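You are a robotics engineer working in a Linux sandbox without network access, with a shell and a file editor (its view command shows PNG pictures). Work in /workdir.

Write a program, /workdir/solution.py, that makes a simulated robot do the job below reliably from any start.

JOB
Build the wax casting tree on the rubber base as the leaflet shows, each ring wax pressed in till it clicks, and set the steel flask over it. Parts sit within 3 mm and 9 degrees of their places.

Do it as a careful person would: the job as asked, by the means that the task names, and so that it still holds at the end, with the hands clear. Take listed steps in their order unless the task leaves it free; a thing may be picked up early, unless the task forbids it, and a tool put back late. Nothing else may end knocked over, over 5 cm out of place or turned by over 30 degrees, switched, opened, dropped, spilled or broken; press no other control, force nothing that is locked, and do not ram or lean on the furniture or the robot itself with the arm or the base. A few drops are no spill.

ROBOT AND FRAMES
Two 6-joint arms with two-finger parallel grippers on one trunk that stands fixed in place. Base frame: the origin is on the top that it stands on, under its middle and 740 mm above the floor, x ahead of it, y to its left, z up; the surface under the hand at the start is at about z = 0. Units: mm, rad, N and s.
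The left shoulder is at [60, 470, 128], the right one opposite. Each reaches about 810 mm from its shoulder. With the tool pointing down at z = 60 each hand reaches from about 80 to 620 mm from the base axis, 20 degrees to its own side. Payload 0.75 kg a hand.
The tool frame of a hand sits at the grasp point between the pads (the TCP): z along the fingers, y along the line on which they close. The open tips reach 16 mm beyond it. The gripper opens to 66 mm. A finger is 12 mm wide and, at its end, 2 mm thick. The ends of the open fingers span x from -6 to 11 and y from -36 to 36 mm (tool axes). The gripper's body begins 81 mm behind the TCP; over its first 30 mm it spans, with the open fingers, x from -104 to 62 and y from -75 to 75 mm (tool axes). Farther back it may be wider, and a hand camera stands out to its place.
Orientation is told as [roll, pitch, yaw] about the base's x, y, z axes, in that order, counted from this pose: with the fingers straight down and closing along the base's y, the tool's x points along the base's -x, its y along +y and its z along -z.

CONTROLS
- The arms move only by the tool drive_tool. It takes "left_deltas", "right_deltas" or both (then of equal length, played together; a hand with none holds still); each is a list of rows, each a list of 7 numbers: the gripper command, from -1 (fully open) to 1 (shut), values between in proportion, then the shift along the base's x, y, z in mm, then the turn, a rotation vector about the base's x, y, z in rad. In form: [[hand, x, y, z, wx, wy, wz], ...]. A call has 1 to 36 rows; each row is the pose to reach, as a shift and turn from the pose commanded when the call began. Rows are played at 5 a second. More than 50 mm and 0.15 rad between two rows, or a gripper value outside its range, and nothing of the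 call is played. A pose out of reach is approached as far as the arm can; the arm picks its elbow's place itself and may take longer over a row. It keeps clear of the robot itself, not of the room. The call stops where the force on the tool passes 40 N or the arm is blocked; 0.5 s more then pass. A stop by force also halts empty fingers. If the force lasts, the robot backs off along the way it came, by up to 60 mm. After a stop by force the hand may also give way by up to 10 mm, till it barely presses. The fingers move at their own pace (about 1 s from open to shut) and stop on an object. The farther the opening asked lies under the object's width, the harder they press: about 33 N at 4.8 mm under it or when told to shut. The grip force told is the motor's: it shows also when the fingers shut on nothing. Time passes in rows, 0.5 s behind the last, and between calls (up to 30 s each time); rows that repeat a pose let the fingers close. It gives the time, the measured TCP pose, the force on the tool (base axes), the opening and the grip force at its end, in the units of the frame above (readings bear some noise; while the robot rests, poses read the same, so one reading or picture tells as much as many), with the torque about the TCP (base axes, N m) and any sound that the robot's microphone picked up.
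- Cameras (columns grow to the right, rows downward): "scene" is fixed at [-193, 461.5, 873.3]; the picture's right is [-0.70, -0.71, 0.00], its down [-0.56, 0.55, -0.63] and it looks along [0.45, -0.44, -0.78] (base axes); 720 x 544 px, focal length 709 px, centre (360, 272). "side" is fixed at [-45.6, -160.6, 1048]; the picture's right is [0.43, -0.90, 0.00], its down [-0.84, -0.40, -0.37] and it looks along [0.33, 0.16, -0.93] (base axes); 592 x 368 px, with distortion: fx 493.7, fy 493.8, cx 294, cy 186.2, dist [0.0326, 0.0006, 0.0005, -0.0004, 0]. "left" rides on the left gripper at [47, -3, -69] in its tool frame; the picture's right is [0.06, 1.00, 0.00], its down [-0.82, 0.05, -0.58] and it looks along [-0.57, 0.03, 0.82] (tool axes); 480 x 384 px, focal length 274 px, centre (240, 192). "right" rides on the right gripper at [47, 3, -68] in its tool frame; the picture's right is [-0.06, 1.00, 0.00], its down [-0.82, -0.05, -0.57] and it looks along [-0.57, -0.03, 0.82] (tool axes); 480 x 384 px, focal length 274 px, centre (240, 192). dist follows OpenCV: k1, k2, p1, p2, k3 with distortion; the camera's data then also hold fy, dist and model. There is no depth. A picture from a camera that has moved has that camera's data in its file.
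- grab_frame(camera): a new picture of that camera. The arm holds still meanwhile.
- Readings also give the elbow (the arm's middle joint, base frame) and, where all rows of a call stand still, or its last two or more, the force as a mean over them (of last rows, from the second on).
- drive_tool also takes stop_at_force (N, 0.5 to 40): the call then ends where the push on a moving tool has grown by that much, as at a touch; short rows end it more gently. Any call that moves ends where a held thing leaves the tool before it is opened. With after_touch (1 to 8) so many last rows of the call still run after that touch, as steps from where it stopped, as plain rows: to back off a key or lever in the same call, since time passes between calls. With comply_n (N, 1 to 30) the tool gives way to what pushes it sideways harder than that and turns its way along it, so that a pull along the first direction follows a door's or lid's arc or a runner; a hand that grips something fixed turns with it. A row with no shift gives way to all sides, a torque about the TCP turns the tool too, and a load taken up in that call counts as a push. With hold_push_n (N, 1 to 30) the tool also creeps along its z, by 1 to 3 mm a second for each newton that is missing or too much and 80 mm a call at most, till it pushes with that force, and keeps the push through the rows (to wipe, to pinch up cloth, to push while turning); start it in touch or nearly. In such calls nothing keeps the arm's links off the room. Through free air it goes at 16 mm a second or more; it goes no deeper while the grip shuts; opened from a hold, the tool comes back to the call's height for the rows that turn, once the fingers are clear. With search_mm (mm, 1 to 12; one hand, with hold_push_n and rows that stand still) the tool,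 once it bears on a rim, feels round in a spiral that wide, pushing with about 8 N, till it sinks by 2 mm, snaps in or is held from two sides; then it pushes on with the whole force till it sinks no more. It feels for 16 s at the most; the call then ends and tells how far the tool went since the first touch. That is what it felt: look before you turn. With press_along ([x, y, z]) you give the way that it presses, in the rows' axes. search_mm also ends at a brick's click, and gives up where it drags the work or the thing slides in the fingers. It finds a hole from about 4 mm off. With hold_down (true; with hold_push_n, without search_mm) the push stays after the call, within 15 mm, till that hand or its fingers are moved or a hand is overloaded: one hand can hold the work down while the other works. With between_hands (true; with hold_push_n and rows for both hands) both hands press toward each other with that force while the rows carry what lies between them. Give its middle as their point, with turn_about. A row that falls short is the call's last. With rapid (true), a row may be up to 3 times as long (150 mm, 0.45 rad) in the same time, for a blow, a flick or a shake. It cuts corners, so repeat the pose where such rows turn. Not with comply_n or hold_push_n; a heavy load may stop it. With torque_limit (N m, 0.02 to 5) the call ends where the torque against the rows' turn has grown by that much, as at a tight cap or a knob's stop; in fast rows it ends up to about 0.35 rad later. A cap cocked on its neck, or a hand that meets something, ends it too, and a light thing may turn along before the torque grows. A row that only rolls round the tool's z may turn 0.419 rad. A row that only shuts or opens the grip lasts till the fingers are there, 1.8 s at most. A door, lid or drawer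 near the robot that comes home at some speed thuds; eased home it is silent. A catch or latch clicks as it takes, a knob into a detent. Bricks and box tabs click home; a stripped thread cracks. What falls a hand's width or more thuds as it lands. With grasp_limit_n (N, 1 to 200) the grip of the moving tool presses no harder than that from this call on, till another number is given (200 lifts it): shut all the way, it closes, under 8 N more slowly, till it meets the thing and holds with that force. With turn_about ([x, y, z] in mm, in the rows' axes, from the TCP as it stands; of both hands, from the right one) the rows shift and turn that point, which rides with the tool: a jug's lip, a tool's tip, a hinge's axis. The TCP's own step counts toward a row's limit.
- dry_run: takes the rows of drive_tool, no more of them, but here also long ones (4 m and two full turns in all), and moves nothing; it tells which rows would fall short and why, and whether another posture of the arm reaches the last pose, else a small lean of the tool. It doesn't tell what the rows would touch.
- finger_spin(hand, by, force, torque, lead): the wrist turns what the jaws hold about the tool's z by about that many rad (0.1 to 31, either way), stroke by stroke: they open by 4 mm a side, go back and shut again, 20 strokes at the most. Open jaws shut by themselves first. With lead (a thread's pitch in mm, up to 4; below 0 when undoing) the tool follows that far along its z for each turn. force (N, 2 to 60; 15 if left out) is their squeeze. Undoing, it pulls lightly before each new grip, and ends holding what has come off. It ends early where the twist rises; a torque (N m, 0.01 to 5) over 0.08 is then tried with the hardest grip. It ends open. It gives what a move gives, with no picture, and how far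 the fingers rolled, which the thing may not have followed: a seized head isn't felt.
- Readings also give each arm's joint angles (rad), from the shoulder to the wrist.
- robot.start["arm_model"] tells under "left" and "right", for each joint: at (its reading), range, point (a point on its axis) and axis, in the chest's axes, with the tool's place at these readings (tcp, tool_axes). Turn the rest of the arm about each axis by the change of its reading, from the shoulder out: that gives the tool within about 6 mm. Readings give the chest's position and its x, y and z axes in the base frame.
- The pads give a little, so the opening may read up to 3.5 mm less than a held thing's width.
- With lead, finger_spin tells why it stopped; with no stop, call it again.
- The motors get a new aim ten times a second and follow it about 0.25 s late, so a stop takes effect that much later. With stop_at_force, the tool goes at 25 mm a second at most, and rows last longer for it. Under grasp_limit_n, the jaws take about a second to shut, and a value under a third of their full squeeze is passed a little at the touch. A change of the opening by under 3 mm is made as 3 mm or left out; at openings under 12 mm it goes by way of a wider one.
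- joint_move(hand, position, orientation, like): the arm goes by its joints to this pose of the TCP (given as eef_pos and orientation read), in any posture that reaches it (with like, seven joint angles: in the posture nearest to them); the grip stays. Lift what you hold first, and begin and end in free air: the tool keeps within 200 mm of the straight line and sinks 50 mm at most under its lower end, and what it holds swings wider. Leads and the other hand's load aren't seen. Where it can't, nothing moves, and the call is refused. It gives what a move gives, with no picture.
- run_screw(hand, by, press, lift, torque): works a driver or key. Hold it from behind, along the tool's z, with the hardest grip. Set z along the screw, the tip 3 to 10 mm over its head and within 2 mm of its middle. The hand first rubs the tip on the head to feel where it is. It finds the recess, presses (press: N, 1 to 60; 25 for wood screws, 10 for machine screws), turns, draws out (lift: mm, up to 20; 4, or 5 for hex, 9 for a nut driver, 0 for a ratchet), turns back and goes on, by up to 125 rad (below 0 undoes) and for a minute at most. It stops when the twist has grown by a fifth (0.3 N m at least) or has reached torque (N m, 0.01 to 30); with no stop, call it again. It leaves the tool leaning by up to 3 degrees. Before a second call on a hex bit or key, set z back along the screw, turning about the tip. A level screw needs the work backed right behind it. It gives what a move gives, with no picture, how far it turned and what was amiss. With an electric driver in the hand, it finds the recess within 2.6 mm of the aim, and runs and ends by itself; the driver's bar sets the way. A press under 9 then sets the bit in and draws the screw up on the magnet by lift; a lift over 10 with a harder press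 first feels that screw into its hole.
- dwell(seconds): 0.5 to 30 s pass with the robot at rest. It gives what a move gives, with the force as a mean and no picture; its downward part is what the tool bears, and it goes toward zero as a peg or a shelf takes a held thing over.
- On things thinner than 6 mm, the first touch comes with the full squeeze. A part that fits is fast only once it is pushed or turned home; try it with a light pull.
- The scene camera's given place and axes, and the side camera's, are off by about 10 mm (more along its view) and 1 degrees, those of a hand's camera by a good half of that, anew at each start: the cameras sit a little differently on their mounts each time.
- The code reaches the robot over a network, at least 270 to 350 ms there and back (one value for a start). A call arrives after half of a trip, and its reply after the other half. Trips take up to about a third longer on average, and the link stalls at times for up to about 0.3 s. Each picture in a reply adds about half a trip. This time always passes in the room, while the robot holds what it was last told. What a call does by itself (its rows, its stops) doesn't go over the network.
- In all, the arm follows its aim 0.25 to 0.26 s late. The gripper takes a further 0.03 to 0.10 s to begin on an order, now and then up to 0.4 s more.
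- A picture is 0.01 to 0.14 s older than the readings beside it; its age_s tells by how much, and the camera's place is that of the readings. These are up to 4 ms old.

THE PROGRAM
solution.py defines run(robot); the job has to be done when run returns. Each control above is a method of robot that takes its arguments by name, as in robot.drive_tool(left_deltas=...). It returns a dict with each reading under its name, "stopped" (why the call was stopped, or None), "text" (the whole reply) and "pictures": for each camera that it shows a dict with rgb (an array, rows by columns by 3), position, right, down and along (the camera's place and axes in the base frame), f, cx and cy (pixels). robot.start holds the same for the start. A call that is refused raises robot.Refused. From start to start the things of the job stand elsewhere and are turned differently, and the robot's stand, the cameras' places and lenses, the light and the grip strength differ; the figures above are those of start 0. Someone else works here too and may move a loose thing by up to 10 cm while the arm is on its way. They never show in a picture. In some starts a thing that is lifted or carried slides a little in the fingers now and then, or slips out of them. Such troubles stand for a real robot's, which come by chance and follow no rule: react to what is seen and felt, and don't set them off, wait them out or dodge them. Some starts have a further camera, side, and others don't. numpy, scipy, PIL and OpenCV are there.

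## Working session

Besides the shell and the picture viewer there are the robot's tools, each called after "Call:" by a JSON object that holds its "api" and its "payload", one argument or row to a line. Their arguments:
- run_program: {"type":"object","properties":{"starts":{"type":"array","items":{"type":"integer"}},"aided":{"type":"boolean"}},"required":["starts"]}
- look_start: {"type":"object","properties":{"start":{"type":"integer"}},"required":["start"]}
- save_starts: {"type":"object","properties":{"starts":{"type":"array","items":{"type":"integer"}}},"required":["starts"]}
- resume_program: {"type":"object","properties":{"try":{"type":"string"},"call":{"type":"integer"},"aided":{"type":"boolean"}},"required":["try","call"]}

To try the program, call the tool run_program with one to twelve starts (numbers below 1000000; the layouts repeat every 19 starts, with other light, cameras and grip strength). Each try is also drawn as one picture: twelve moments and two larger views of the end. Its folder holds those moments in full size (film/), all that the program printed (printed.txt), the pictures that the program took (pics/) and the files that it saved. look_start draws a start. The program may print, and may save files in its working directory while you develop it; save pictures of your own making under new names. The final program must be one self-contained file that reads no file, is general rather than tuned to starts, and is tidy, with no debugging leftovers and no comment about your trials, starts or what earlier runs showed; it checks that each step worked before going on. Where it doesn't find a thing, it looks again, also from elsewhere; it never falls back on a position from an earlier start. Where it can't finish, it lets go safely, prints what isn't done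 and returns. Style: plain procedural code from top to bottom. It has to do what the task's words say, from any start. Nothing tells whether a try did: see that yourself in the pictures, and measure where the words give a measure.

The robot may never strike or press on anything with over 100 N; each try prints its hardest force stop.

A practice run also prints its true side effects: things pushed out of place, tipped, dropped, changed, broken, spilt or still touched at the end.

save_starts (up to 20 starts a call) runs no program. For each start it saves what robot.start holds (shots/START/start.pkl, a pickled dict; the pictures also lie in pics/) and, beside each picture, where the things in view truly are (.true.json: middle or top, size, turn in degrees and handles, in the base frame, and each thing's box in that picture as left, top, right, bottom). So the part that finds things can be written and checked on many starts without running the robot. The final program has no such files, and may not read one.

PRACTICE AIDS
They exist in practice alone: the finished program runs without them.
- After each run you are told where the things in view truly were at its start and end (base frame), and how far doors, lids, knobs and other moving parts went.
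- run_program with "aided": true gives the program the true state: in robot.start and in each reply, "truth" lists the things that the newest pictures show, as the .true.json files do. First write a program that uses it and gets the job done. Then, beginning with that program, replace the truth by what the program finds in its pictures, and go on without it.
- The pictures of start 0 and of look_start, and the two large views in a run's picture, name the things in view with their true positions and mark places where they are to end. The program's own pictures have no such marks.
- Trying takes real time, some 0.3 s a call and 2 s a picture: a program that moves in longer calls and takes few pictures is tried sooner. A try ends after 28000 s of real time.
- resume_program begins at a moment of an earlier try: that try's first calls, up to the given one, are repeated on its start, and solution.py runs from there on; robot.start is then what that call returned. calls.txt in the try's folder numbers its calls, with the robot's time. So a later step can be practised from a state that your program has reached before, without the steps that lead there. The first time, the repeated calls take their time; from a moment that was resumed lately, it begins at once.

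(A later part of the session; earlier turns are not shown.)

```bash
cd /workdir && cat src/p8*
```

```text
# ---------------------------------------------------------------- handling

# Sideways offsets at which a tight fit is tried, one after another.
PROBES = np.r_[0 * circle(2), .6 * circle(5)[[0, 2, 4, 1, 3]], 0 * circle(1), 1.1 * circle(7)][:, :2]


def lift(arm, height, step=6.):
    steer(arm, shift(z=height) @ arm.T, step, free=False)


def room_for_fingers(pic, way):
    """Updates what lies close to a loose thing from a picture; tells whether the grasp still has room."""
    spot = way.thing.T[:2, 3]
    for thing in all_but(way.thing):
        if thing.colour and thing.owner is None and norm(cloud_of([thing])[:, :2] - spot).min() < 45:
            refit(pic, thing, 6)
    return clearance(way.arm, way.thing.T @ way.grasp.T, way.opening, surroundings(spot, way.thing))[0] > -2


def take_hold(way):
    """Lowers the fingers around a thing, correcting by sight on the way, and closes them."""
    def hand(distance):
        return shift(*distance * way.exit) @ place(thing) @ grasp.T

    arm, thing, grasp = way.arm, way.thing, way.grasp
    top = ((cloud_of([thing]) - hand(0)[:3, 3]) @ way.exit).max()
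    set_opening(arm, way.opening)
    visit(arm, hand(top + 32))
    for distance, slide, tolerance in ((top + 11, 25, 2), (4, 0, 1.2), (0, 0, .9)):
        pic = watch(arm, thing, slide)
        if thing.owner is None and not room_for_fingers(pic, way):
            raise Trouble(f'the fingers have no room around the {title(thing)}')
        settle_at(arm, hand(distance), tolerance, free=distance > 0)
    if norm(apply(inv(arm.T), hand(0)[:3, 3]) * [1, 0, 1]) > 5:
        raise Trouble(f'the fingers did not get around the {title(thing)}')
    frail = thing.kind in RINGS + ('spacer',)  # thin wax cracks in a firm or hasty grip
    for _ in range(4):
        set_opening(arm, 0, grasp_limit_n=7 if frail else 200)
        if arm.opening < grasp.width + 1:
            break
        lift(arm, .7)
    log('gripped', thing.kind, arm.opening, arm.reply[arm.name + '_finger_force'], diff(inv(arm.T) @ hand(0), np.eye(4)) * DEG)
    if not -2.5 < arm.opening - grasp.width < 1.5:
        raise Trouble(f'the fingers did not close on the {title(thing)}')
    if frail:
        set_opening(arm, 0, grasp_limit_n=12)
    thing.width = arm.opening


def pick_up(way):
    arm, thing = way.arm, way.thing
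    take_hold(way)
    offset = diff(inv(arm.T) @ thing.T @ way.grasp.T, np.eye(4)) * [1, 0, 1, 0, 1, 0]  # the fingers centre the rest
    thing.T = thing.gripped = nudge(np.eye(4), offset) @ inv(way.grasp.T)
    thing.owner, thing.rest = arm, None
    steer(arm, shift(*32 * way.exit / way.exit[2]) @ arm.T, free=False)
    watch(arm)


def let_go(arm, thing, owner):
    """Opens the fingers as far as there is room and draws them straight up, clear of what they held."""
    points, width = surroundings(arm.T[:2, 3], thing), max(arm.opening, thing.width)
    gap = max((10, 7.5, 5), key=lambda g: min(g / 2, clearance(arm, arm.T, width + g, points)[0] + 1.5))
    set_opening(arm, width + gap)
    put(thing, place(thing), owner)
    lift(arm, cloud_of(tree() if owner else [thing])[:, 2].max() + 18 - arm.T[2, 3], 4)


def set_down(arm, thing, T):
    """Lowers a held thing to the table in about this pose, and lets go."""
    visit(arm, shift(z=30) @ T @ inv(thing.T))
    refit_held(look(arm), thing)
    settle_at(arm, shift(z=4) @ T @ inv(thing.T), 1.5)
    steer(arm, shift(z=-1) @ T @ inv(thing.T), 3, free=False)
    let_go(arm, thing, None)
    thing.T = T
    come_to_rest(thing)
    if not thing.rest:
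        search(thing)


def get_rid_of(arm, thing):
    """Sets a held thing down on a free spot, as near to a good resting pose as the hand can turn it."""
    for spot in free_spots(thing, arm.T)[::3]:
        points, found = surroundings(spot, thing), []
        for grasp in fan(shift(), ROUND, np.linspace(-1.1, 1.1, 23), 0):
            T = grasp.T @ thing.T
            body = apply(T, thing.shape.cloud)
            T = shift(*spot - body.mean(0)[:2], -min(body[:, 2].min(), -4)) @ T
            tilt = min(norm(T[2, :3] - lie[2, :3]) for _, lie in good_rests(thing.kind))
            found.append((pose_cost(arm, T @ inv(thing.T), arm.opening + 12, points, 35, .8) + 50 * tilt, tilt, T))
        cost, _, T = min(found, key=first)
        if cost < 20 + 50 * min(tilt for _, tilt, _ in found):
            return set_down(arm, thing, T)
    raise Trouble(f'there is no room to set the {title(thing)} down')


def home(parent, seat):
    """Where a part belongs. Rings follow their runner's hub, but not the slack in its turn."""
    if parent.kind == 'runner':
        return pose(world.base.T[:3, :3], place(parent)[:3, 3]) @ seat
    return world.base.T @ (seat if parent is world.base else parent.seat @ seat)


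def mouth(kind, parent, seat):
    """The thing that a part goes into or over, and the part's pose when it just begins to."""
    if kind in ('runner', 'spacer'):
        rod = next(t for t in tree() if t.kind == 'rod')
        return rod, upright(place(rod) @ shift(z=76))
    entry = place(parent) @ seat @ shift(z=dict(rod=16, flask=10.5).get(kind, STEM_TIP - COLLAR))
    return parent, pose(upright(world.base.T @ seat)[:3, :3], entry[:3, 3])


def stops(kind):
    """The heights above the mouth at which the hand stops to look."""
    return (118, 102, 80, 40, 12) if kind == 'flask' else (26, 12)


def fit_seat(arm, thing, parent, seat, rise=0.):
    """The seat for a held part; for a ring, turned as far as the hand needs room, as it can be set square later.

    Before the approach, which begins higher by rise, the part's pose comes to count from the like side that suits best.
    """
    points = surroundings(world.base.T[:2, 3], thing)
    swivels = [0] if thing.kind not in RINGS else np.linspace(-PI / 2, PI / 2, 81) if rise else np.linspace(-.2, .2, 11)
    for slack in (0, .7):
        cost, S, swivel = min(((25 * min(abs(a), .25) + pose_cost(
            arm, home(parent, seat) @ turn(z=a) @ inv(thing.T @ S), arm.opening, points, rise, slack), S, a)
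            for S in SYMMETRIES[thing.kind][:None if rise else 1] for a in swivels), key=first)
        if cost < np.inf:
            thing.T, thing.gripped = thing.T @ S, thing.gripped @ S
            if slack or swivel: log('SEAT', f'{slack} {cost:.0f} {swivel:.2f}')
            return seat @ turn(z=swivel)
    raise Trouble(f'the {title(thing)} cannot be mounted the way that it is held')


def peek(pic, guide, over):
    """Looks at what a part goes into, from the nearest pose at which the fingers and their load leave it in sight."""
    def merit(hand):
        eye = Record(**{**vars(pic), 'T': hand @ arm.camera})
        shown = sample(clear, project(eye, marks)[None], cv2.INTER_NEAREST).mean()
        return min(shown, enough) - .002 * norm(hand[:3, 3] - over[:3, 3])

    arm, clear, points = pic.arm, free_sight(pic), obstacles(pic.arm)
    kind, near = load(arm)[0].kind, cKDTree(points)
    if guide.kind == 'rod':
        marks, enough = apply(place(guide), (5.5 if kind in RINGS else 7) * circle(12) + 76 * UP), 1
    elif kind == 'rod':
        marks, enough = apply(guide.T, 8 * circle(12) + 22 * UP), 1
    else:
        marks, enough = cloud_of([guide]), .35 * (kind in RINGS)
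    views = [shift(x, y, z) @ over for x, y in grid(-27, 27, -27, 27, 1.5) for z in (0, 18)]
    view = next(T for T in sorted(views, key=merit, reverse=True)
                if apart(T, over) < 1 or route_room(arm, [T], points, near)[0] > 3)
    settle_at(arm, view, 2.5)
    pic = watch(arm, guide, 12)
    if kind == 'rod':
        find_hole(pic)
    log('PEEK', diff(view, over)[:3])
    if apart(view, over) > 3:
        steer(arm, shift(z=-4) @ over)
    return pic


def sink(arm, goal):
    """Lowers the hand gently; tells whether it got as deep as the goal."""
    for _ in range(2):
        steer(arm, goal, 2.2, free=False)
        if arm.T[2, 3] < goal[2, 3] + 1.3:
            return True
    return False


def feel_in(arm, thing, guide, entry, start):
    """Lowers a part from the hand's pose start into or over something firm; tells whether it went on."""
    settle_at(arm, shift(z=3.5) @ start, .7, 4)
    if sink(arm, shift(z=-3.5) @ start):
        sink(arm, shift(z=-6.3) @ start)
    watch(arm, None if guide.kind == 'rod' else guide)
    offset = diff(place(thing), entry())
    log('PECK', thing.kind, offset * DEG, arm.force)
    return offset[2] < -4.7 and norm(offset[:2]) < 2.7 and norm(offset[3:5]) < .12


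def feel_socket(arm, ring, runner, seat, start):
    """Lowers a ring's stem into a runner's socket; tells whether it went in.

    A runner is loose on the rod. A stem that catches tips it, and slips in when it is drawn toward the hub.
    """
    inward = -world.base.T[:3, :2] @ seat[:2, 3] / BRANCH
    draw, depth = dict(blue=1.2, green=.5)[ring.kind], 3.4
    settle_at(arm, shift(*draw * inward + 3.5 * UP) @ start, .9, 4)
    for _ in range(6):
        steer(arm, shift(*draw * inward - depth * UP) @ start, 2.2, free=False)
        watch(arm, runner)
        tip = apply(inv(place(runner)) @ place(ring), -STEM_TIP * UP) - seat[:3, 3] + COLLAR * UP
        tipped = -place(runner)[:3, 2] @ inward
        log('PECK', ring.kind, f'{draw:.1f} {depth:.1f} tip', tip, f't{tipped * 57:.0f} lean {57 * norm(place(ring)[:2, 2]):.0f}', np.r_[diff(arm.T, start)[:3] @ inward, diff(arm.T, start)[2]])
        if norm(tip[:2]) > 4 or norm(place(ring)[:2, 2]) > .17:
            break
        if tip[2] < -4.2 and tipped < .07:
            return True
        if tipped > .06:
            draw, depth = draw + 1.2, min(depth, 4.8)
        else:
            depth += min(5.3 + tip[2], 2)
        if draw > 3.7 or depth > 8:
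            break
    return False


def let_down(arm, thing, goal):
    """Slides a part that has gone on down to its seat."""
    for _ in range(6):
        height = place(thing)[2, 3] - goal[2, 3]
        if height < (3 if thing.kind in RINGS else 1):
            break
        steer(arm, shift(z=max(height - 20, -2)) @ goal @ inv(thing.T), 3, free=False)
        log('SLIDE', thing.kind, diff(place(thing), goal) * DEG, arm.force)


def insert(arm, thing, parent, seat):
    """Lines a held part up over its place, feels it in with light touches, lets it down and lets go."""
    def entry():
        return mouth(thing.kind, parent, seat)[1]

    def hand(height, probe=(0, 0)):
        return shift(*probe, height) @ entry() @ inv(thing.T)

    guide, heights = mouth(thing.kind, parent, seat)[0], stops(thing.kind)
    seat = fit_seat(arm, thing, parent, seat, entry()[2, 3] + heights[0] - home(parent, seat)[2, 3])
    visit(arm, hand(heights[0] + 4))
    pic = watch(arm, world.base if guide.kind == 'rod' else guide, 25)
    for height in heights[1:-1]:
        settle_at(arm, hand(height), 1.5)
        watch(arm, guide)
    for probe in PROBES:
        seat = fit_seat(arm, thing, parent, seat)
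        pic = peek(pic, guide, hand(heights[-1]))
        seat = fit_seat(arm, thing, parent, seat)
        if guide.kind == 'runner':
            if feel_socket(arm, thing, guide, seat, hand(0, 1.6 * probe)):
                break
        elif feel_in(arm, thing, guide, entry, hand(0, probe)):
            let_down(arm, thing, home(parent, seat))
            break
        lift(arm, 10)
    else:
        raise Trouble(f'the {title(thing)} does not go in')
    thing.seat = shift(*seat[:3, 3])
    let_go(arm, thing, parent)
    thing.T = thing.seat @ turn(z=yaw_of(thing.T))
    watch(arm, thing, 12)


def straighten(ring):
    """Takes a mounted ring from above and sets it, with what it is fixed to, square with the base."""
    goal, points, found = home(ring.owner, ring.seat), surroundings(place(ring)[:2, 3], ring), []
    for way in options(ring, [place(ring)], 10, 35, .5):
        for S in SYMMETRIES[ring.kind]:
            twist = diff(goal @ S, place(ring))
            hands = [nudge(place(ring), twist * share) @ way.grasp.T for share in (0, .5, 1)]
            if abs(twist[5]) < 2.1 and np.ptp([joints_for(way.arm, hand) for hand in hands], axis=0).max() < 2.4:
                costs = [pose_cost(way.arm, hand, way.opening - 5, points, 35, .5) for hand in hands]
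                found.append((way.cost + max(costs) + abs(twist[5]), way, S))
    cost, way, S = min(found, key=first, default=(np.inf, None, None))
    if cost == np.inf:
        raise Trouble(f'neither arm can straighten the {title(ring)}')
    take_hold(way)
    ring.T, height = ring.T @ S, way.arm.T[2, 3] - .5
    for _ in range(3):
        watch(way.arm, ring)
        error = diff(home(ring.owner, ring.seat), place(ring)) * [1, 1, 0, 0, 0, 1]
        log('STRAIGHTEN', error * DEG)
        if norm(error * [1, 1, 0, 0, 0, 30]) < 1:
            break
        grip, error[2] = inv(place(ring)) @ way.arm.T, height - way.arm.T[2, 3]
        steer(way.arm, nudge(place(ring), error) @ grip, 2, free=False)
        ring.T = ring.seat @ turn(z=yaw_of(inv(place(ring.owner)) @ way.arm.T @ inv(grip)))
    let_go(way.arm, ring, ring.owner)


def askew(ring):
    error = diff(place(ring), home(ring.owner, ring.seat))
    log('ASKEW?', ring.kind, error * DEG, np.degrees(yaw_of(ring.T)))
    return norm(error[:2]) > 1.8 or not ring.clicked and abs(ring.T[1, 0]) > .06


def hover_over(rings):
    """Brings a fingertip over each of two opposite rings, or both over one; gives the arm and its pose on the tops."""
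    x, y = rings[0].seat[:2, 3]
    opening, yaws = (2 * BRANCH - 1.5, np.arctan2(y, x) + ROUND[3::6]) if len(rings) > 1 else (3, ROUND[::3])
    top = shift(*np.mean([apply(place(r), r.shape.cloud.max(0) * UP) for r in rings], 0)) @ turn(z=yaw_of(world.base.T))
    points = surroundings(top[:2, 3], *rings)
    cost, arm, G = min(((pose_cost(arm, top @ G, opening, points, 45) + .003 * apart(arm.T, top), arm, G)
                        for arm in world.arms for yaw in yaws for tilt in TILTS
                        for G in [turn(z=yaw) @ turn(y=tilt) @ DOWN @ shift(x=4.9 * np.sign(tilt))]),
                       key=lambda way: way[0])
    if cost == np.inf:
        raise Trouble('neither arm can press the rings in')
    visit(arm, shift(z=max(100 - top[2, 3], 25)) @ top @ G)
    set_opening(arm, opening)
    return arm, G


def ring_tops(arm, rings, slide=0):
    """Looks at the rings; gives the pose midway between their tops."""
    pic = watch(arm, rings[0], slide)
    if not refit(pic, rings[-1]):
        watch(arm, rings[-1], slide)
    tops = [apply(place(ring), ring.shape.cloud.max(0) * UP) for ring in rings]
    return shift(*np.mean(tops, 0)) @ turn(z=yaw_of(place(rings[0].owner)))


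def press(rings):
    """Presses rings in till they click. Opposite rings are pressed together, as one alone would tip the runner."""
    if all(ring.clicked for ring in rings):
        return
    for attempt in range(4):
        arm, G = hover_over(rings)
        top = ring_tops(arm, rings, 25)
        crooked = [ring for ring in rings if askew(ring)]
        if not crooked or attempt == 3:
            break
        straighten(crooked[0])
    steer(arm, shift(z=9) @ top @ G)
    top = ring_tops(arm, rings)
    settle_at(arm, shift(z=3.5) @ top @ G, .8, 4)
    goal = world.clicks + sum(not ring.clicked for ring in rings)
    steer(arm, shift(z=-2) @ top @ G, 2.5, free=False)
    touch, q = arm.T, joints(arm, arm.aim)
    for step in range(20):
        force = arm.force[2]
        log('PRESS', diff(arm.T, top @ G) * DEG, arm.force, arm.reply.get('heard'))
        if world.clicks >= goal or force > 12 + 10 * len(rings):
            break
        drift = diff(touch, arm.T) * [1, 1, 0, 1, 1, 1]
        q = q + .4 * (joints_for(arm, nudge(arm.T, drift)) - joints_for(arm, arm.T))
        q = q - jacobian(arm, q, arm.T[:3, 3])[2] * 3 / STIFFNESS
        move(arm, [q] * 3)
    move(arm, [aim_for(arm, shift(z=1) @ arm.T)], 4)
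    lift(arm, max(100 - top[2, 3], 25))
    if world.clicks < goal:
        raise Trouble(f'a {title(rings[0])} did not click')
    for ring in rings:
        ring.clicked = True
    ring_tops(arm, rings, 12)
    if askew(rings[0]):
        straighten(rings[0])


# ---------------------------------------------------------------- the job

def mount(kind, colour, parent, seat):
    """Fetches a part, by way of a spot on the table if need be, and puts it in its seat."""
    if any(t.kind == kind and np.array_equal(t.seat[:, 3], seat[:, 3]) for t in load(parent)):
        return
    for _ in range(6):
        for arm in world.arms:
            for thing in load(arm)[:1]:
                if (thing.kind, thing.colour) == (kind, colour):
                    clicks = world.clicks
                    insert(arm, thing, parent, seat)
                    thing.clicked = world.clicks > clicks
                    return checkpoint('mounted')
                get_rid_of(arm, thing)
        rise = mouth(kind, parent, seat)[1][2, 3] + stops(kind)[0] - home(parent, seat)[2, 3]
        plan = plan_move(loose(kind, colour), home(parent, seat), rise)
        log('PLAN', kind, plan.arm.name, f'{plan.cost:.0f}', plan.rest, plan.goal is not None and plan.goal[:3, 3], plan.grasp.width, plan.grasp.T[:3, 2], plan.exit)
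        pick_up(plan)
        checkpoint('picked')
        if plan.rest:
            set_down(plan.arm, plan.thing, plan.goal)
        elif plan.goal is None:
            get_rid_of(plan.arm, plan.thing)
    raise Trouble(f'no good grip was found on the {colour} part')


def study_base():
    """Finds how the square hole in the base is turned, and from which side the tree is best built."""
    for arm, view in views_around(apply(world.base.T, 22 * UP), 3):
        visit(arm, view)
        if find_hole(watch(arm, world.base, 25)):
            return choose_front()
    raise Trouble('the hole in the base does not show')


def check_tree():
    """Looks the tree over from three sides: every ring has to show in its seat, and the top has to stand square."""
    unseen = [t for t in tree() if t.kind in RINGS]
    for view in views_around(apply(world.base.T, 70 * UP), 3):
        pic = look_from(*view)
        seen = [t for t in tree() if refit(pic, t, 6)]
        unseen = [t for t in unseen if not any(t is u for u in seen)]
    if unseen:
        mark_astray(*unseen)
        raise Trouble(f'a {title(unseen[0])} does not show in its seat')
    crooked = [ring for ring in load(part('runner', 'yellow')) if askew(ring)]
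    if len(crooked) > 1:
        straighten(crooked[0])


def build_tree():
    """Does those of the leaflet's steps that are not yet done, in their order."""
    base, rod = world.base, part('rod', 'red')
    if not load(base) and not rod.owner:
        study_base()
    mount('rod', 'red', base, shift(z=6))
    for colour, ring_colour, height in (('orange', 'blue', 22), ('yellow', 'green', 68)):
        if colour == 'yellow':
            mount('spacer', 'red', rod, shift(z=28))
        mount('runner', colour, base, shift(z=height))
        runner = part('runner', colour)
        for socket in SOCKETS:
            mount(ring_colour, ring_colour, runner, shift(*socket, 12 + COLLAR))
        for axis in (0, 1):
            press([ring for ring in load(runner) if ring.seat[axis, 3]])
    mount('purple', 'purple', rod, shift(z=76 + COLLAR) @ QUARTERS[1])  # crosswise, the fingers have room
    press([part('purple', 'purple')])
    if part('flask', 'steel').owner is None:
        check_tree()
    mount('flask', 'steel', base, shift(z=6))


def free_hands():
    """Notes what has left the fingers, lets go of what they hold in vain, and draws the hands up."""
    for arm in world.arms:
        for thing in load(arm)[:1]:
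            if arm.opening < max(thing.width - 3, 1.2) or 'left the tool' in str(arm.reply['stopped']):
                put(thing, place(thing), None)
                mark_astray(thing)
        if not load(arm) and arm.grip > .99:
            set_opening(arm, arm.opening + 12)
        if arm.T[2, 3] < 130:
            lift(arm, 30)


def recover():
    """Finds again whatever has gone astray; if nothing has, a held part is set down to be taken anew."""
    free_hands()
    for arm in world.arms:
        if load(arm) and not world.astray:
            get_rid_of(arm, load(arm)[0])
    while world.astray:
        search(world.astray[0])
        del world.astray[0]


def progress():
    return sum(t.clicked + (t.seat is not None) for t in world.things)


def clear_hands():
    for arm in world.arms * 2:
        try:
            free_hands()
            for thing in load(arm)[:1]:
                get_rid_of(arm, thing)
            park(arm)
        except Trouble as trouble:
            print(f'Setback: {trouble}.')


def run(robot):
    world.robot = robot
    world.arms = [new_arm(name, robot.start) for name in ('left', 'right')]
    setbacks = []
    while len(setbacks) < 40 and setbacks.count(progress()) < 8:
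        try:
            if world.base is None:
                survey()
            recover()
            build_tree()
            break
        except (Trouble, ValueError) as trouble:
            print(f'Setback: {trouble}.')
            log('SETBACK', trouble, '' if isinstance(trouble, Trouble) else __import__('traceback').format_exc())
            checkpoint('setback')
            setbacks.append(progress())
    clear_hands()
    seated = [(t.kind, t.colour) for t in (tree() if world.base else []) if t.clicked or t.kind not in RINGS]
    undone = [f'{count - seated.count(key)} {title(new_thing(*key, None))}'
              for key, count in WANTED.items() if seated.count(key) < count]
    print(f'Not done; still to be seated: {", ".join(undone)}.' if undone else 'The tree stands in its flask.')
```

```bash
cd /workdir && cat src/p1.py src/p3.py
```

```text
"""Builds the wax casting tree on the rubber base and sets the flask over it.

Each part has a 3D model whose outline is fitted to the hand cameras' pictures.
A survey of the table finds the parts and calibrates both arms. Then the parts
are fetched in the leaflet's order, lined up by sight, seated and checked.
Units are mm, rad and N. Poses are 4 x 4 matrices in the base frame. A hand's
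frame has the tool's axes and its origin midway between the fingertips.
"""
from types import SimpleNamespace as Record

import cv2
import numpy as np
from scipy.spatial import cKDTree
from scipy.spatial.transform import Rotation

PI = np.pi
UP = np.array([0., 0., 1.])
world = Record(robot=None, arms=[], things=[], base=None, astray=[], clicks=0)


class Trouble(Exception):
    """A step did not work as planned."""


# ---------------------------------------------------------------- poses

def pose(R=np.eye(3), p=(0, 0, 0)):
    T = np.eye(4)
    T[:3, :3], T[:3, 3] = R, p
    return T


def turn(x=0., y=0., z=0.):
    return pose(cv2.Rodrigues(np.array([x, y, z], float))[0])


def shift(x=0., y=0., z=0.):
    return pose(p=(x, y, z))


def inv(T):
    return pose(T[:3, :3].T, -T[:3, 3] @ T[:3, :3])


def apply(T, points):
    return np.asarray(points) @ T[:3, :3].T + T[:3, 3]


def nudge(T, d):
    """T shifted by d[:3] and turned about its own origin by d[3:6]."""
    return pose(turn(*d[3:6])[:3, :3] @ T[:3, :3], T[:3, 3] + d[:3])


def diff(A, B):
    """The nudge that takes B to A."""
    return np.r_[A[:3, 3] - B[:3, 3], Rotation.from_matrix(A[:3, :3] @ B[:3, :3].T).as_rotvec()]


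def norm(v):
    return np.linalg.norm(v, axis=-1)


def first(row):
    return row[0]


def apart(A, B):
    return norm(A[:2, 3] - B[:2, 3])


def yaw_of(T):
    return np.arctan2(T[1, 0], T[0, 0])


def on_table(x, y, yaw=0.):
    return shift(x, y) @ turn(z=yaw)


def upright(T):
    return shift(*T[:3, 3]) @ turn(z=yaw_of(T))


def trust(sigmas, frame=np.eye(4), T=None):
    """Information matrix of a pose T that may shift along and turn about the frame's axes by so much."""
    A = np.kron(np.eye(2), frame[:3, :3].T)
    if T is not None:
        A[:3, 3:] = np.cross(frame[:3, 3] - T[:3, 3], frame[:3, :3].T)
    return A.T @ np.diag(np.asarray(sigmas, float) ** -2) @ A


# ---------------------------------------------------------------- shapes

def circle(count):
    a = np.arange(count) * 2 * PI / count
    return np.c_[np.cos(a), np.sin(a), 0 * a]


def grid(x0, x1, y0, y1, step):
    return np.mgrid[x0:x1 + 1e-6:step, y0:y1 + 1e-6:step].reshape(2, -1).T


def subdivide(rows, step):
    out = []
    for a, b in zip(rows, rows[1:]):
        n = max(1, int(np.ceil(norm(b - a).max() / step)))
        out += [a + (b - a) * k / n for k in range(n)]
    return np.array(out + [rows[-1]])


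def loft(loops, step=7):
    """Outward-facing quads that join a series of closed loops."""
    G = np.asarray(loops, float)
    G = subdivide(subdivide(np.concatenate([G, G[:, :1]], 1), step).swapaxes(0, 1), step)
    Q = np.stack([G[:-1, :-1], G[1:, :-1], G[1:, 1:], G[:-1, 1:]], 2).reshape(-1, 4, 3)
    volume = (np.cross(Q[:, 2] - Q[:, 0], Q[:, 3] - Q[:, 1]) * Q.mean(1)).sum()
    return Q if volume > 0 else Q[:, ::-1]


def lathe(profile, sides=24):
    """A profile of (radius, z) spun about z; four sides give a square bar."""
    a = (np.arange(sides) + .5) * 2 * PI / sides
    k = 2 ** .5 if sides == 4 else 1 + (PI / sides) ** 2 / 5
    return loft([np.c_[r * k * np.cos(a), r * k * np.sin(a), np.full(sides, z)] for r, z in profile])


def stack(sections, step=7):
    """A solid through rectangles given as (x0, x1, y0, y1, z)."""
    L = [np.array([[a, c, z], [b, c, z], [b, d, z], [a, d, z]], float) for a, b, c, d, z in sections]
    return loft([L[0] * 0 + L[0].mean(0)] + L + [L[-1] * 0 + L[-1].mean(0)], step)


def box(x0, x1, y0, y1, z0, z1):
    return stack([(x0, x1, y0, y1, z0), (x0, x1, y0, y1, z1)])


def tube(r0, r1, z0, z1, bevel=0.):
    b = max(bevel, .01)
    return [(r0, z0), (r1 - b, z0), (r1, z0 + b), (r1, z1 - b), (r1 - b, z1), (r0, z1), (r0, z0)]


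def mesh(*solids, dots=2):
    """Faces of the solids, a cloud of points on them, and points along their convex edges with both faces' normals."""
    normals, edges = [], []
    for Q in solids:
        N = np.cross(Q[:, 2] - Q[:, 0], Q[:, 3] - Q[:, 1])
        N /= norm(N)[:, None]
        normals.append(N)
        A, B = Q.reshape(-1, 3), np.roll(Q, -1, 1).reshape(-1, 3)
        real = norm(B - A) > 1e-6
        A, B, N = A[real], B[real], np.repeat(N, 4, 0)[real]
        i, j = cKDTree(A + B).query_pairs(1e-5, output_type='ndarray').T
        convex = (np.cross(N[i], N[j]) * (B - A)[i]).sum(1) > .01 * norm(B - A)[i]
        for a, b, n1, n2 in zip(A[i[convex]], B[i[convex]], N[i[convex]], N[j[convex]]):
            n = int(np.ceil(norm(b - a) / 1.5))
            edges += [(a + (b - a) * (k + .5) / n, (b - a) / n, n1, n2) for k in range(n)]
    quads = np.concatenate(solids)
    corners = np.linspace(*np.linspace(quads[:, :2], quads[:, :1:-1], dots).transpose(2, 0, 1, 3), dots).reshape(-1, 3)
    cloud = corners[np.unique((corners / 2.5).round(), axis=0, return_index=True)[1]]
    low, high = corners.min(0), corners.max(0)
    return Record(quads=quads, normals=np.concatenate(normals), centres=quads.mean(1), edges=np.array(edges),
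                  cloud=cloud, middle=(low + high) / 2, radius=norm(corners - (low + high) / 2).max())


def ring_mesh(*head):
    """A ring in the xz plane about its origin, with its stem along -z."""
    band = apply(turn(x=PI / 2), lathe(tube(8.5, 10.52, -3.55, 3.55, .5), 40))
    stem = lathe([(0, -STEM_TIP), (1.5, -STEM_TIP), (2, 2.5 - STEM_TIP), (2, -COLLAR), (3.6, -COLLAR),
                  (3.6, -11.7), (2.6, -11.7), (2.6, -10.2), (0, -10.2)], 16)
    return mesh(band, stem, *head)


def runner_mesh():
    branch = [box(7.5, 23.3, -2.9, 2.9, .8, 5.95),
              lathe([(0, 0), (5.12, 0), (5.12, 11.95), (0, 11.95)]) + [BRANCH, 0, 0]]
    return mesh(lathe(tube(4.3, 8.27, 0, 11.95, .55), 4),
                *[apply(quarter, solid) for solid in branch for quarter in QUARTERS])


QUARTERS = [turn(z=k * PI / 2) for k in range(4)]
BRANCH = 27.5      # from a runner's middle to its sockets
COLLAR = 13.7      # from a ring's middle to the collar that seats on a socket
STEM_TIP = 20.7    # from a ring's middle to the end of its stem
FINGER = [(-4.9, 4.9, 0, 1.9, 0), (-28.6, 17.8, 6.6, 30.6, -65), (-32, 25, 7.8, 31, -77), (-32, 25, 9, 31, -96)]
SHAPES = dict(
    base=mesh(lathe([(0, 0), (52.4, 0), (52.4, 15.8), (51.7, 16.5), (48, 16.5), (47, 5), (14, 5), (10, 22),
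                     (0, 22)], 64)),
    rod=mesh(box(-4, 4, -4, 4, 0, 76)),
    runner=runner_mesh(),
    spacer=mesh(lathe(tube(6, 8.9, 0, 34, .2), 32)),
    blue=ring_mesh(),
    green=ring_mesh(box(-6.5, 6.5, -4.9, 4.9, 8.7, 12)),
    purple=ring_mesh(lathe([(0, 8.3), (5.3, 8.3), (7.25, 10.55), (6, 13.95), (0, 13.95)])),
    flask=mesh(lathe(tube(42.8, 44.9, 0, 120), 64)),
    rack=mesh(box(-15.7, 15.7, -110, 110, 0, 16.3), dots=4),
    block=mesh(box(-19.7, 19.7, -24.7, 24.7, 0, 23.7), dots=4),
    leaflet=mesh(stack([(0, 193, -210, 210, 0), (134, 136, -210, 210, 265)], 14)),
    post=mesh(lathe([(0, 0), (52, 0), (52, 45), (40, 75), (28, 110), (28, 400), (0, 400)])),
    pedestal=mesh(lathe([(0, 0), (124, 0), (124, 26), (112, 98), (65, 100), (65, 150), (0, 150)])),
    finger=mesh(stack(FINGER)),
    thumb=mesh(stack([(a, b, -d, -c, z) for a, b, c, d, z in FINGER])))

# The ways that each kind of thing rests: its pose over a spot of the table,
# and the turn about the vertical after which it looks the same (0: any turn).
RESTS = dict(
    base=dict(upright=(shift(), 0)),
    flask=dict(upright=(shift(), 0)),
    rod=dict(racked=(shift(z=4), PI / 2), upright=(shift(), PI / 2), lying=(shift(0, 38, 4) @ turn(x=PI / 2), PI)),
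    runner=dict(upright=(shift(), PI / 2), inverted=(shift(z=12) @ turn(x=PI), PI / 2)),
    spacer=dict(upright=(shift(), 0), lying=(shift(0, 17, 9) @ turn(x=PI / 2), PI)),
    blue=dict(racked=(shift(z=16 + COLLAR), PI), lying=(shift(z=4) @ turn(x=PI / 2), 2 * PI)),
    green=dict(lying=(shift(z=4.5) @ turn(x=1.52), 2 * PI)),
    purple=dict(lying=(shift(z=5.4) @ turn(x=1.43), 2 * PI)))
KINDS = dict(black=['base'], red=['rod', 'spacer'], orange=['runner'], yellow=['runner'],
             blue=['blue'], green=['green'], purple=['purple'])


def new_thing(kind, colour, T, rest=None):
    """A thing's pose T counts from its owner: the table (None), another thing or an arm."""
    return Record(kind=kind, colour=colour, shape=SHAPES[kind], T=T, rest=rest, owner=None, seat=None, clicked=False)


def title(thing):
    return f'{thing.colour} {"ring" if thing.kind == thing.colour else thing.kind}'


def place(thing):
    return thing.T if thing.owner is None else place(thing.owner) @ thing.T


def put(thing, T, owner):
    thing.T, thing.owner = (T if owner is None else inv(place(owner)) @ T), owner


def all_but(*things):
    return [t for t in world.things if not any(t is u for u in things)]


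def part(kind, colour):
    return next(t for t in world.things if (t.kind, t.colour) == (kind, colour))


def loose(kind, colour):
    return [t for t in world.things if (t.kind, t.colour) == (kind, colour) and t.owner is None]


def load(owner):
    """All that an arm holds, or that is mounted on a thing."""
    return [u for t in world.things if t.owner is owner for u in [t] + load(t)]


def tree():
    return [world.base] + load(world.base)


# ---------------------------------------------------------------- arms

UPPER_ARM, FOREARM, TOOL_LENGTH = np.array([59.5, 0, 300]), 300., 199.75
JOINT_LOW = np.array([-3., -1.7, .42, -2.9, .25, -2.95])
JOINT_HIGH = np.array([3., 1.19, 3., 2.9, 2.15, 2.95])
# How far the joints end beyond their aim after a falling and after a rising move: unloaded, and more per N m.
USUAL_LAG = np.array([[2, 5, 0, 2, 4, 2], [-2, -2, -3, -2, -2, -2]]) / 1e3
LOAD_LAG = np.array([[0, 3.6, 4, 12, 9, 0], [0, 1.1, 1, 12, 9, 0]]) / 1e3
STIFFNESS = np.array([43, 265, 227, 10, 37, 10]) * 1e3
TIPS = shift(4, 0, 15)
DOWN = turn(y=PI)


def camera_pose(shot):
    u, _, v = np.linalg.svd(np.c_[shot['right'], shot['down'], shot['along']])
    return pose(u @ v, shot['position'])


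def tool_reading(name, reply):
    return pose(Rotation.from_euler('xyz', reply[name + '_orientation']).as_matrix(), reply[name + '_eef_pos']) @ DOWN


def new_arm(name, start):
    """errors holds 6 joint offsets, 4 joint sags per N m, and a nudge of the hand on the wrist."""
    read = tool_reading(name, start)
    shot = start['pictures'].get(name) or world.robot.grab_frame(camera=name)['pictures'][name]
    camera = inv(read) @ camera_pose(shot)
    shoulder = np.add(start['arm_model'][name]['point'][1], start['chest position'])
    arm = Record(name=name, shoulder=shoulder, side=np.sign(shoulder[1]), errors=np.zeros(16), cast=np.ones(3),
                 camera=inv(TIPS) @ camera, aim=read, aim_known=False, grip=-1., lag=USUAL_LAG.copy(), owner=None)
    take_readings(arm, start)
    return arm


def joints(arm, tool):
    """Joint angles for a tool pose, with the elbow up; a pose out of reach gives a straight arm."""
    wrist = apply(tool, [0, 0, -TOOL_LENGTH]) - arm.shoulder
    upper, crook = norm(UPPER_ARM), np.arctan2(UPPER_ARM[0], UPPER_ARM[2])
    bend = np.arccos(np.clip((wrist @ wrist - upper ** 2 - FOREARM ** 2) / (2 * upper * FOREARM), -1, 1))
    lean = np.arctan2(norm(wrist[:2]), wrist[2]) - np.arctan2(FOREARM * np.sin(bend), upper + FOREARM * np.cos(bend))
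    waist = np.arctan2(wrist[1], wrist[0])
    M = turn(y=-lean - bend) @ turn(z=-waist) @ tool
    return np.array([waist, lean - crook, bend + crook, np.arctan2(M[1, 2], M[0, 2]),
                     np.arccos(np.clip(M[2, 2], -1, 1)), np.arctan2(M[2, 1], -M[2, 0])])


def chain(arm, q):
    """A point on each joint's axis, the axes, and the tool's pose."""
    frames = [shift(*arm.shoulder) @ turn(z=q[0])]
    for link in (turn(y=q[1]), shift(*UPPER_ARM) @ turn(y=q[2]), shift(z=FOREARM) @ turn(z=q[3]),
                 turn(y=q[4]), turn(z=q[5])):
        frames.append(frames[-1] @ link)
    frames = np.array(frames)
    return frames[:, :3, 3], frames[range(6), :3, [2, 1, 1, 2, 1, 2]], frames[5] @ shift(z=TOOL_LENGTH)


def jacobian(arm, q, point):
    origins, axes, _ = chain(arm, q)
    return np.r_[np.cross(axes, point - origins).T, axes.T]


def weight_torques(arm, q):
    origins, axes, tool = chain(arm, q)
    torque = np.zeros(6)
    for n, mass, centre in ((2, .8, .3 * origins[1] + .7 * origins[2]), (3, .75, .4 * origins[2] + .6 * origins[3]),
                            (6, .85, apply(tool, [-12, 0, -115]))):
        torque[:n] += np.cross(axes[:n], centre - origins[:n])[:, 2] * -.00981 * mass
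    return torque


def lags(arm, q):
    return arm.lag + LOAD_LAG * weight_torques(arm, q)


def error_terms(arm, q):
    """How the joint offsets and the sag under the arm's own weight add to the joint angles."""
    return np.c_[np.eye(6), np.diag(weight_torques(arm, q))[:, 1:5]]


def true_hand(arm, read):
    q = joints(arm, read)
    return chain(arm, q + error_terms(arm, q) @ arm.errors[:10])[2] @ nudge(TIPS, arm.errors[10:])


def joints_for(arm, hand):
    """The joint readings at which the hand truly has this pose."""
    q = joints(arm, hand @ inv(nudge(TIPS, arm.errors[10:])))
    return q - error_terms(arm, q) @ arm.errors[:10]


def aim_for(arm, hand):
    """The joint angles to ask for, so that the hand comes near this pose from any side."""
    q = joints_for(arm, hand)
    return q - lags(arm, q).mean(0)


def joint_room(arm, hand):
    q = joints(arm, hand @ inv(TIPS)) - arm.errors[:6]
    return min((q - JOINT_LOW).min(), (JOINT_HIGH - q).min())


def take_readings(arm, reply):
    arm.reply, arm.read, arm.opening = reply, tool_reading(arm.name, reply), reply[arm.name + '_opening']
    arm.force = np.array(reply.get(arm.name + '_mean force', reply[arm.name + '_ft_force']))
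    arm.T = true_hand(arm, arm.read)


def drive(arm, aims, **options):
    """Plays tool poses as rows."""
    for first in range(0, len(aims), 36):
        part = aims[first:first + 36]
        rows = [[arm.grip, *diff(aim, arm.aim).tolist()] for aim in part]
        try:
            take_readings(arm, world.robot.drive_tool(**{arm.name + '_deltas': rows}, **options))
        except world.robot.Refused as refusal:
            raise Trouble(f'a move was refused: {refusal}')
        arm.aim = part[-1]
        world.clicks += sum(str(arm.reply.get('heard')).count(sound) for sound in ('snap', 'click'))
        if arm.reply['stopped'] or 'out of reach' in arm.reply['text']:
            arm.aim, arm.aim_known = arm.read, False
            raise Trouble(f'the {arm.name} arm did not get there: {arm.reply["stopped"] or "out of reach"}')


def pin_aim(arm):
    """Rows count from the commanded pose; an absolute move in free air makes that known again."""
    if not arm.aim_known:
        angles = Rotation.from_matrix((arm.aim @ DOWN)[:3, :3]).as_euler('xyz')
        try:
            take_readings(arm, world.robot.joint_move(hand=arm.name, position=arm.aim[:3, 3].tolist(),
                                                      orientation=angles.tolist(),
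                                                      like=arm.reply[arm.name + '_joint angles']))
            arm.aim_known = True
        except world.robot.Refused:
            pass


def move(arm, stations, step=40.):
    """Drives from the present aim through these joint angles, by at most step mm a row."""
    aims, q = [], joints(arm, arm.aim)
    for goal in stations:
        goal = np.clip(goal, JOINT_LOW - .025, JOINT_HIGH + .025)
        for n in range(1, 200):
            way = [chain(arm, q + (goal - q) * k / n)[2] for k in range(n + 1)]
            if all(norm(d[:3]) < step and norm(d[3:]) < .145 for d in map(diff, way[1:], way)):
                break
        aims, q = aims + way[1:], goal
    drive(arm, aims)


def set_opening(arm, opening, **options):
    arm.grip = float(np.clip(1 - opening / 33, -1, 1))
    drive(arm, [arm.aim] * 2, **options)


def look(arm):
    shot = world.robot.grab_frame(camera=arm.name)['pictures'][arm.name]
    pic = Record(arm=arm, rgb=shot['rgb'], f=shot['f'], centre=np.array([shot['cx'], shot['cy']]) - .5,
                 read=arm.read, opening=arm.opening)
    locate_camera(pic)
    return develop(pic)


def locate_camera(pic):
    pic.hand = true_hand(pic.arm, pic.read)
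    pic.T = pic.hand @ pic.arm.camera
```

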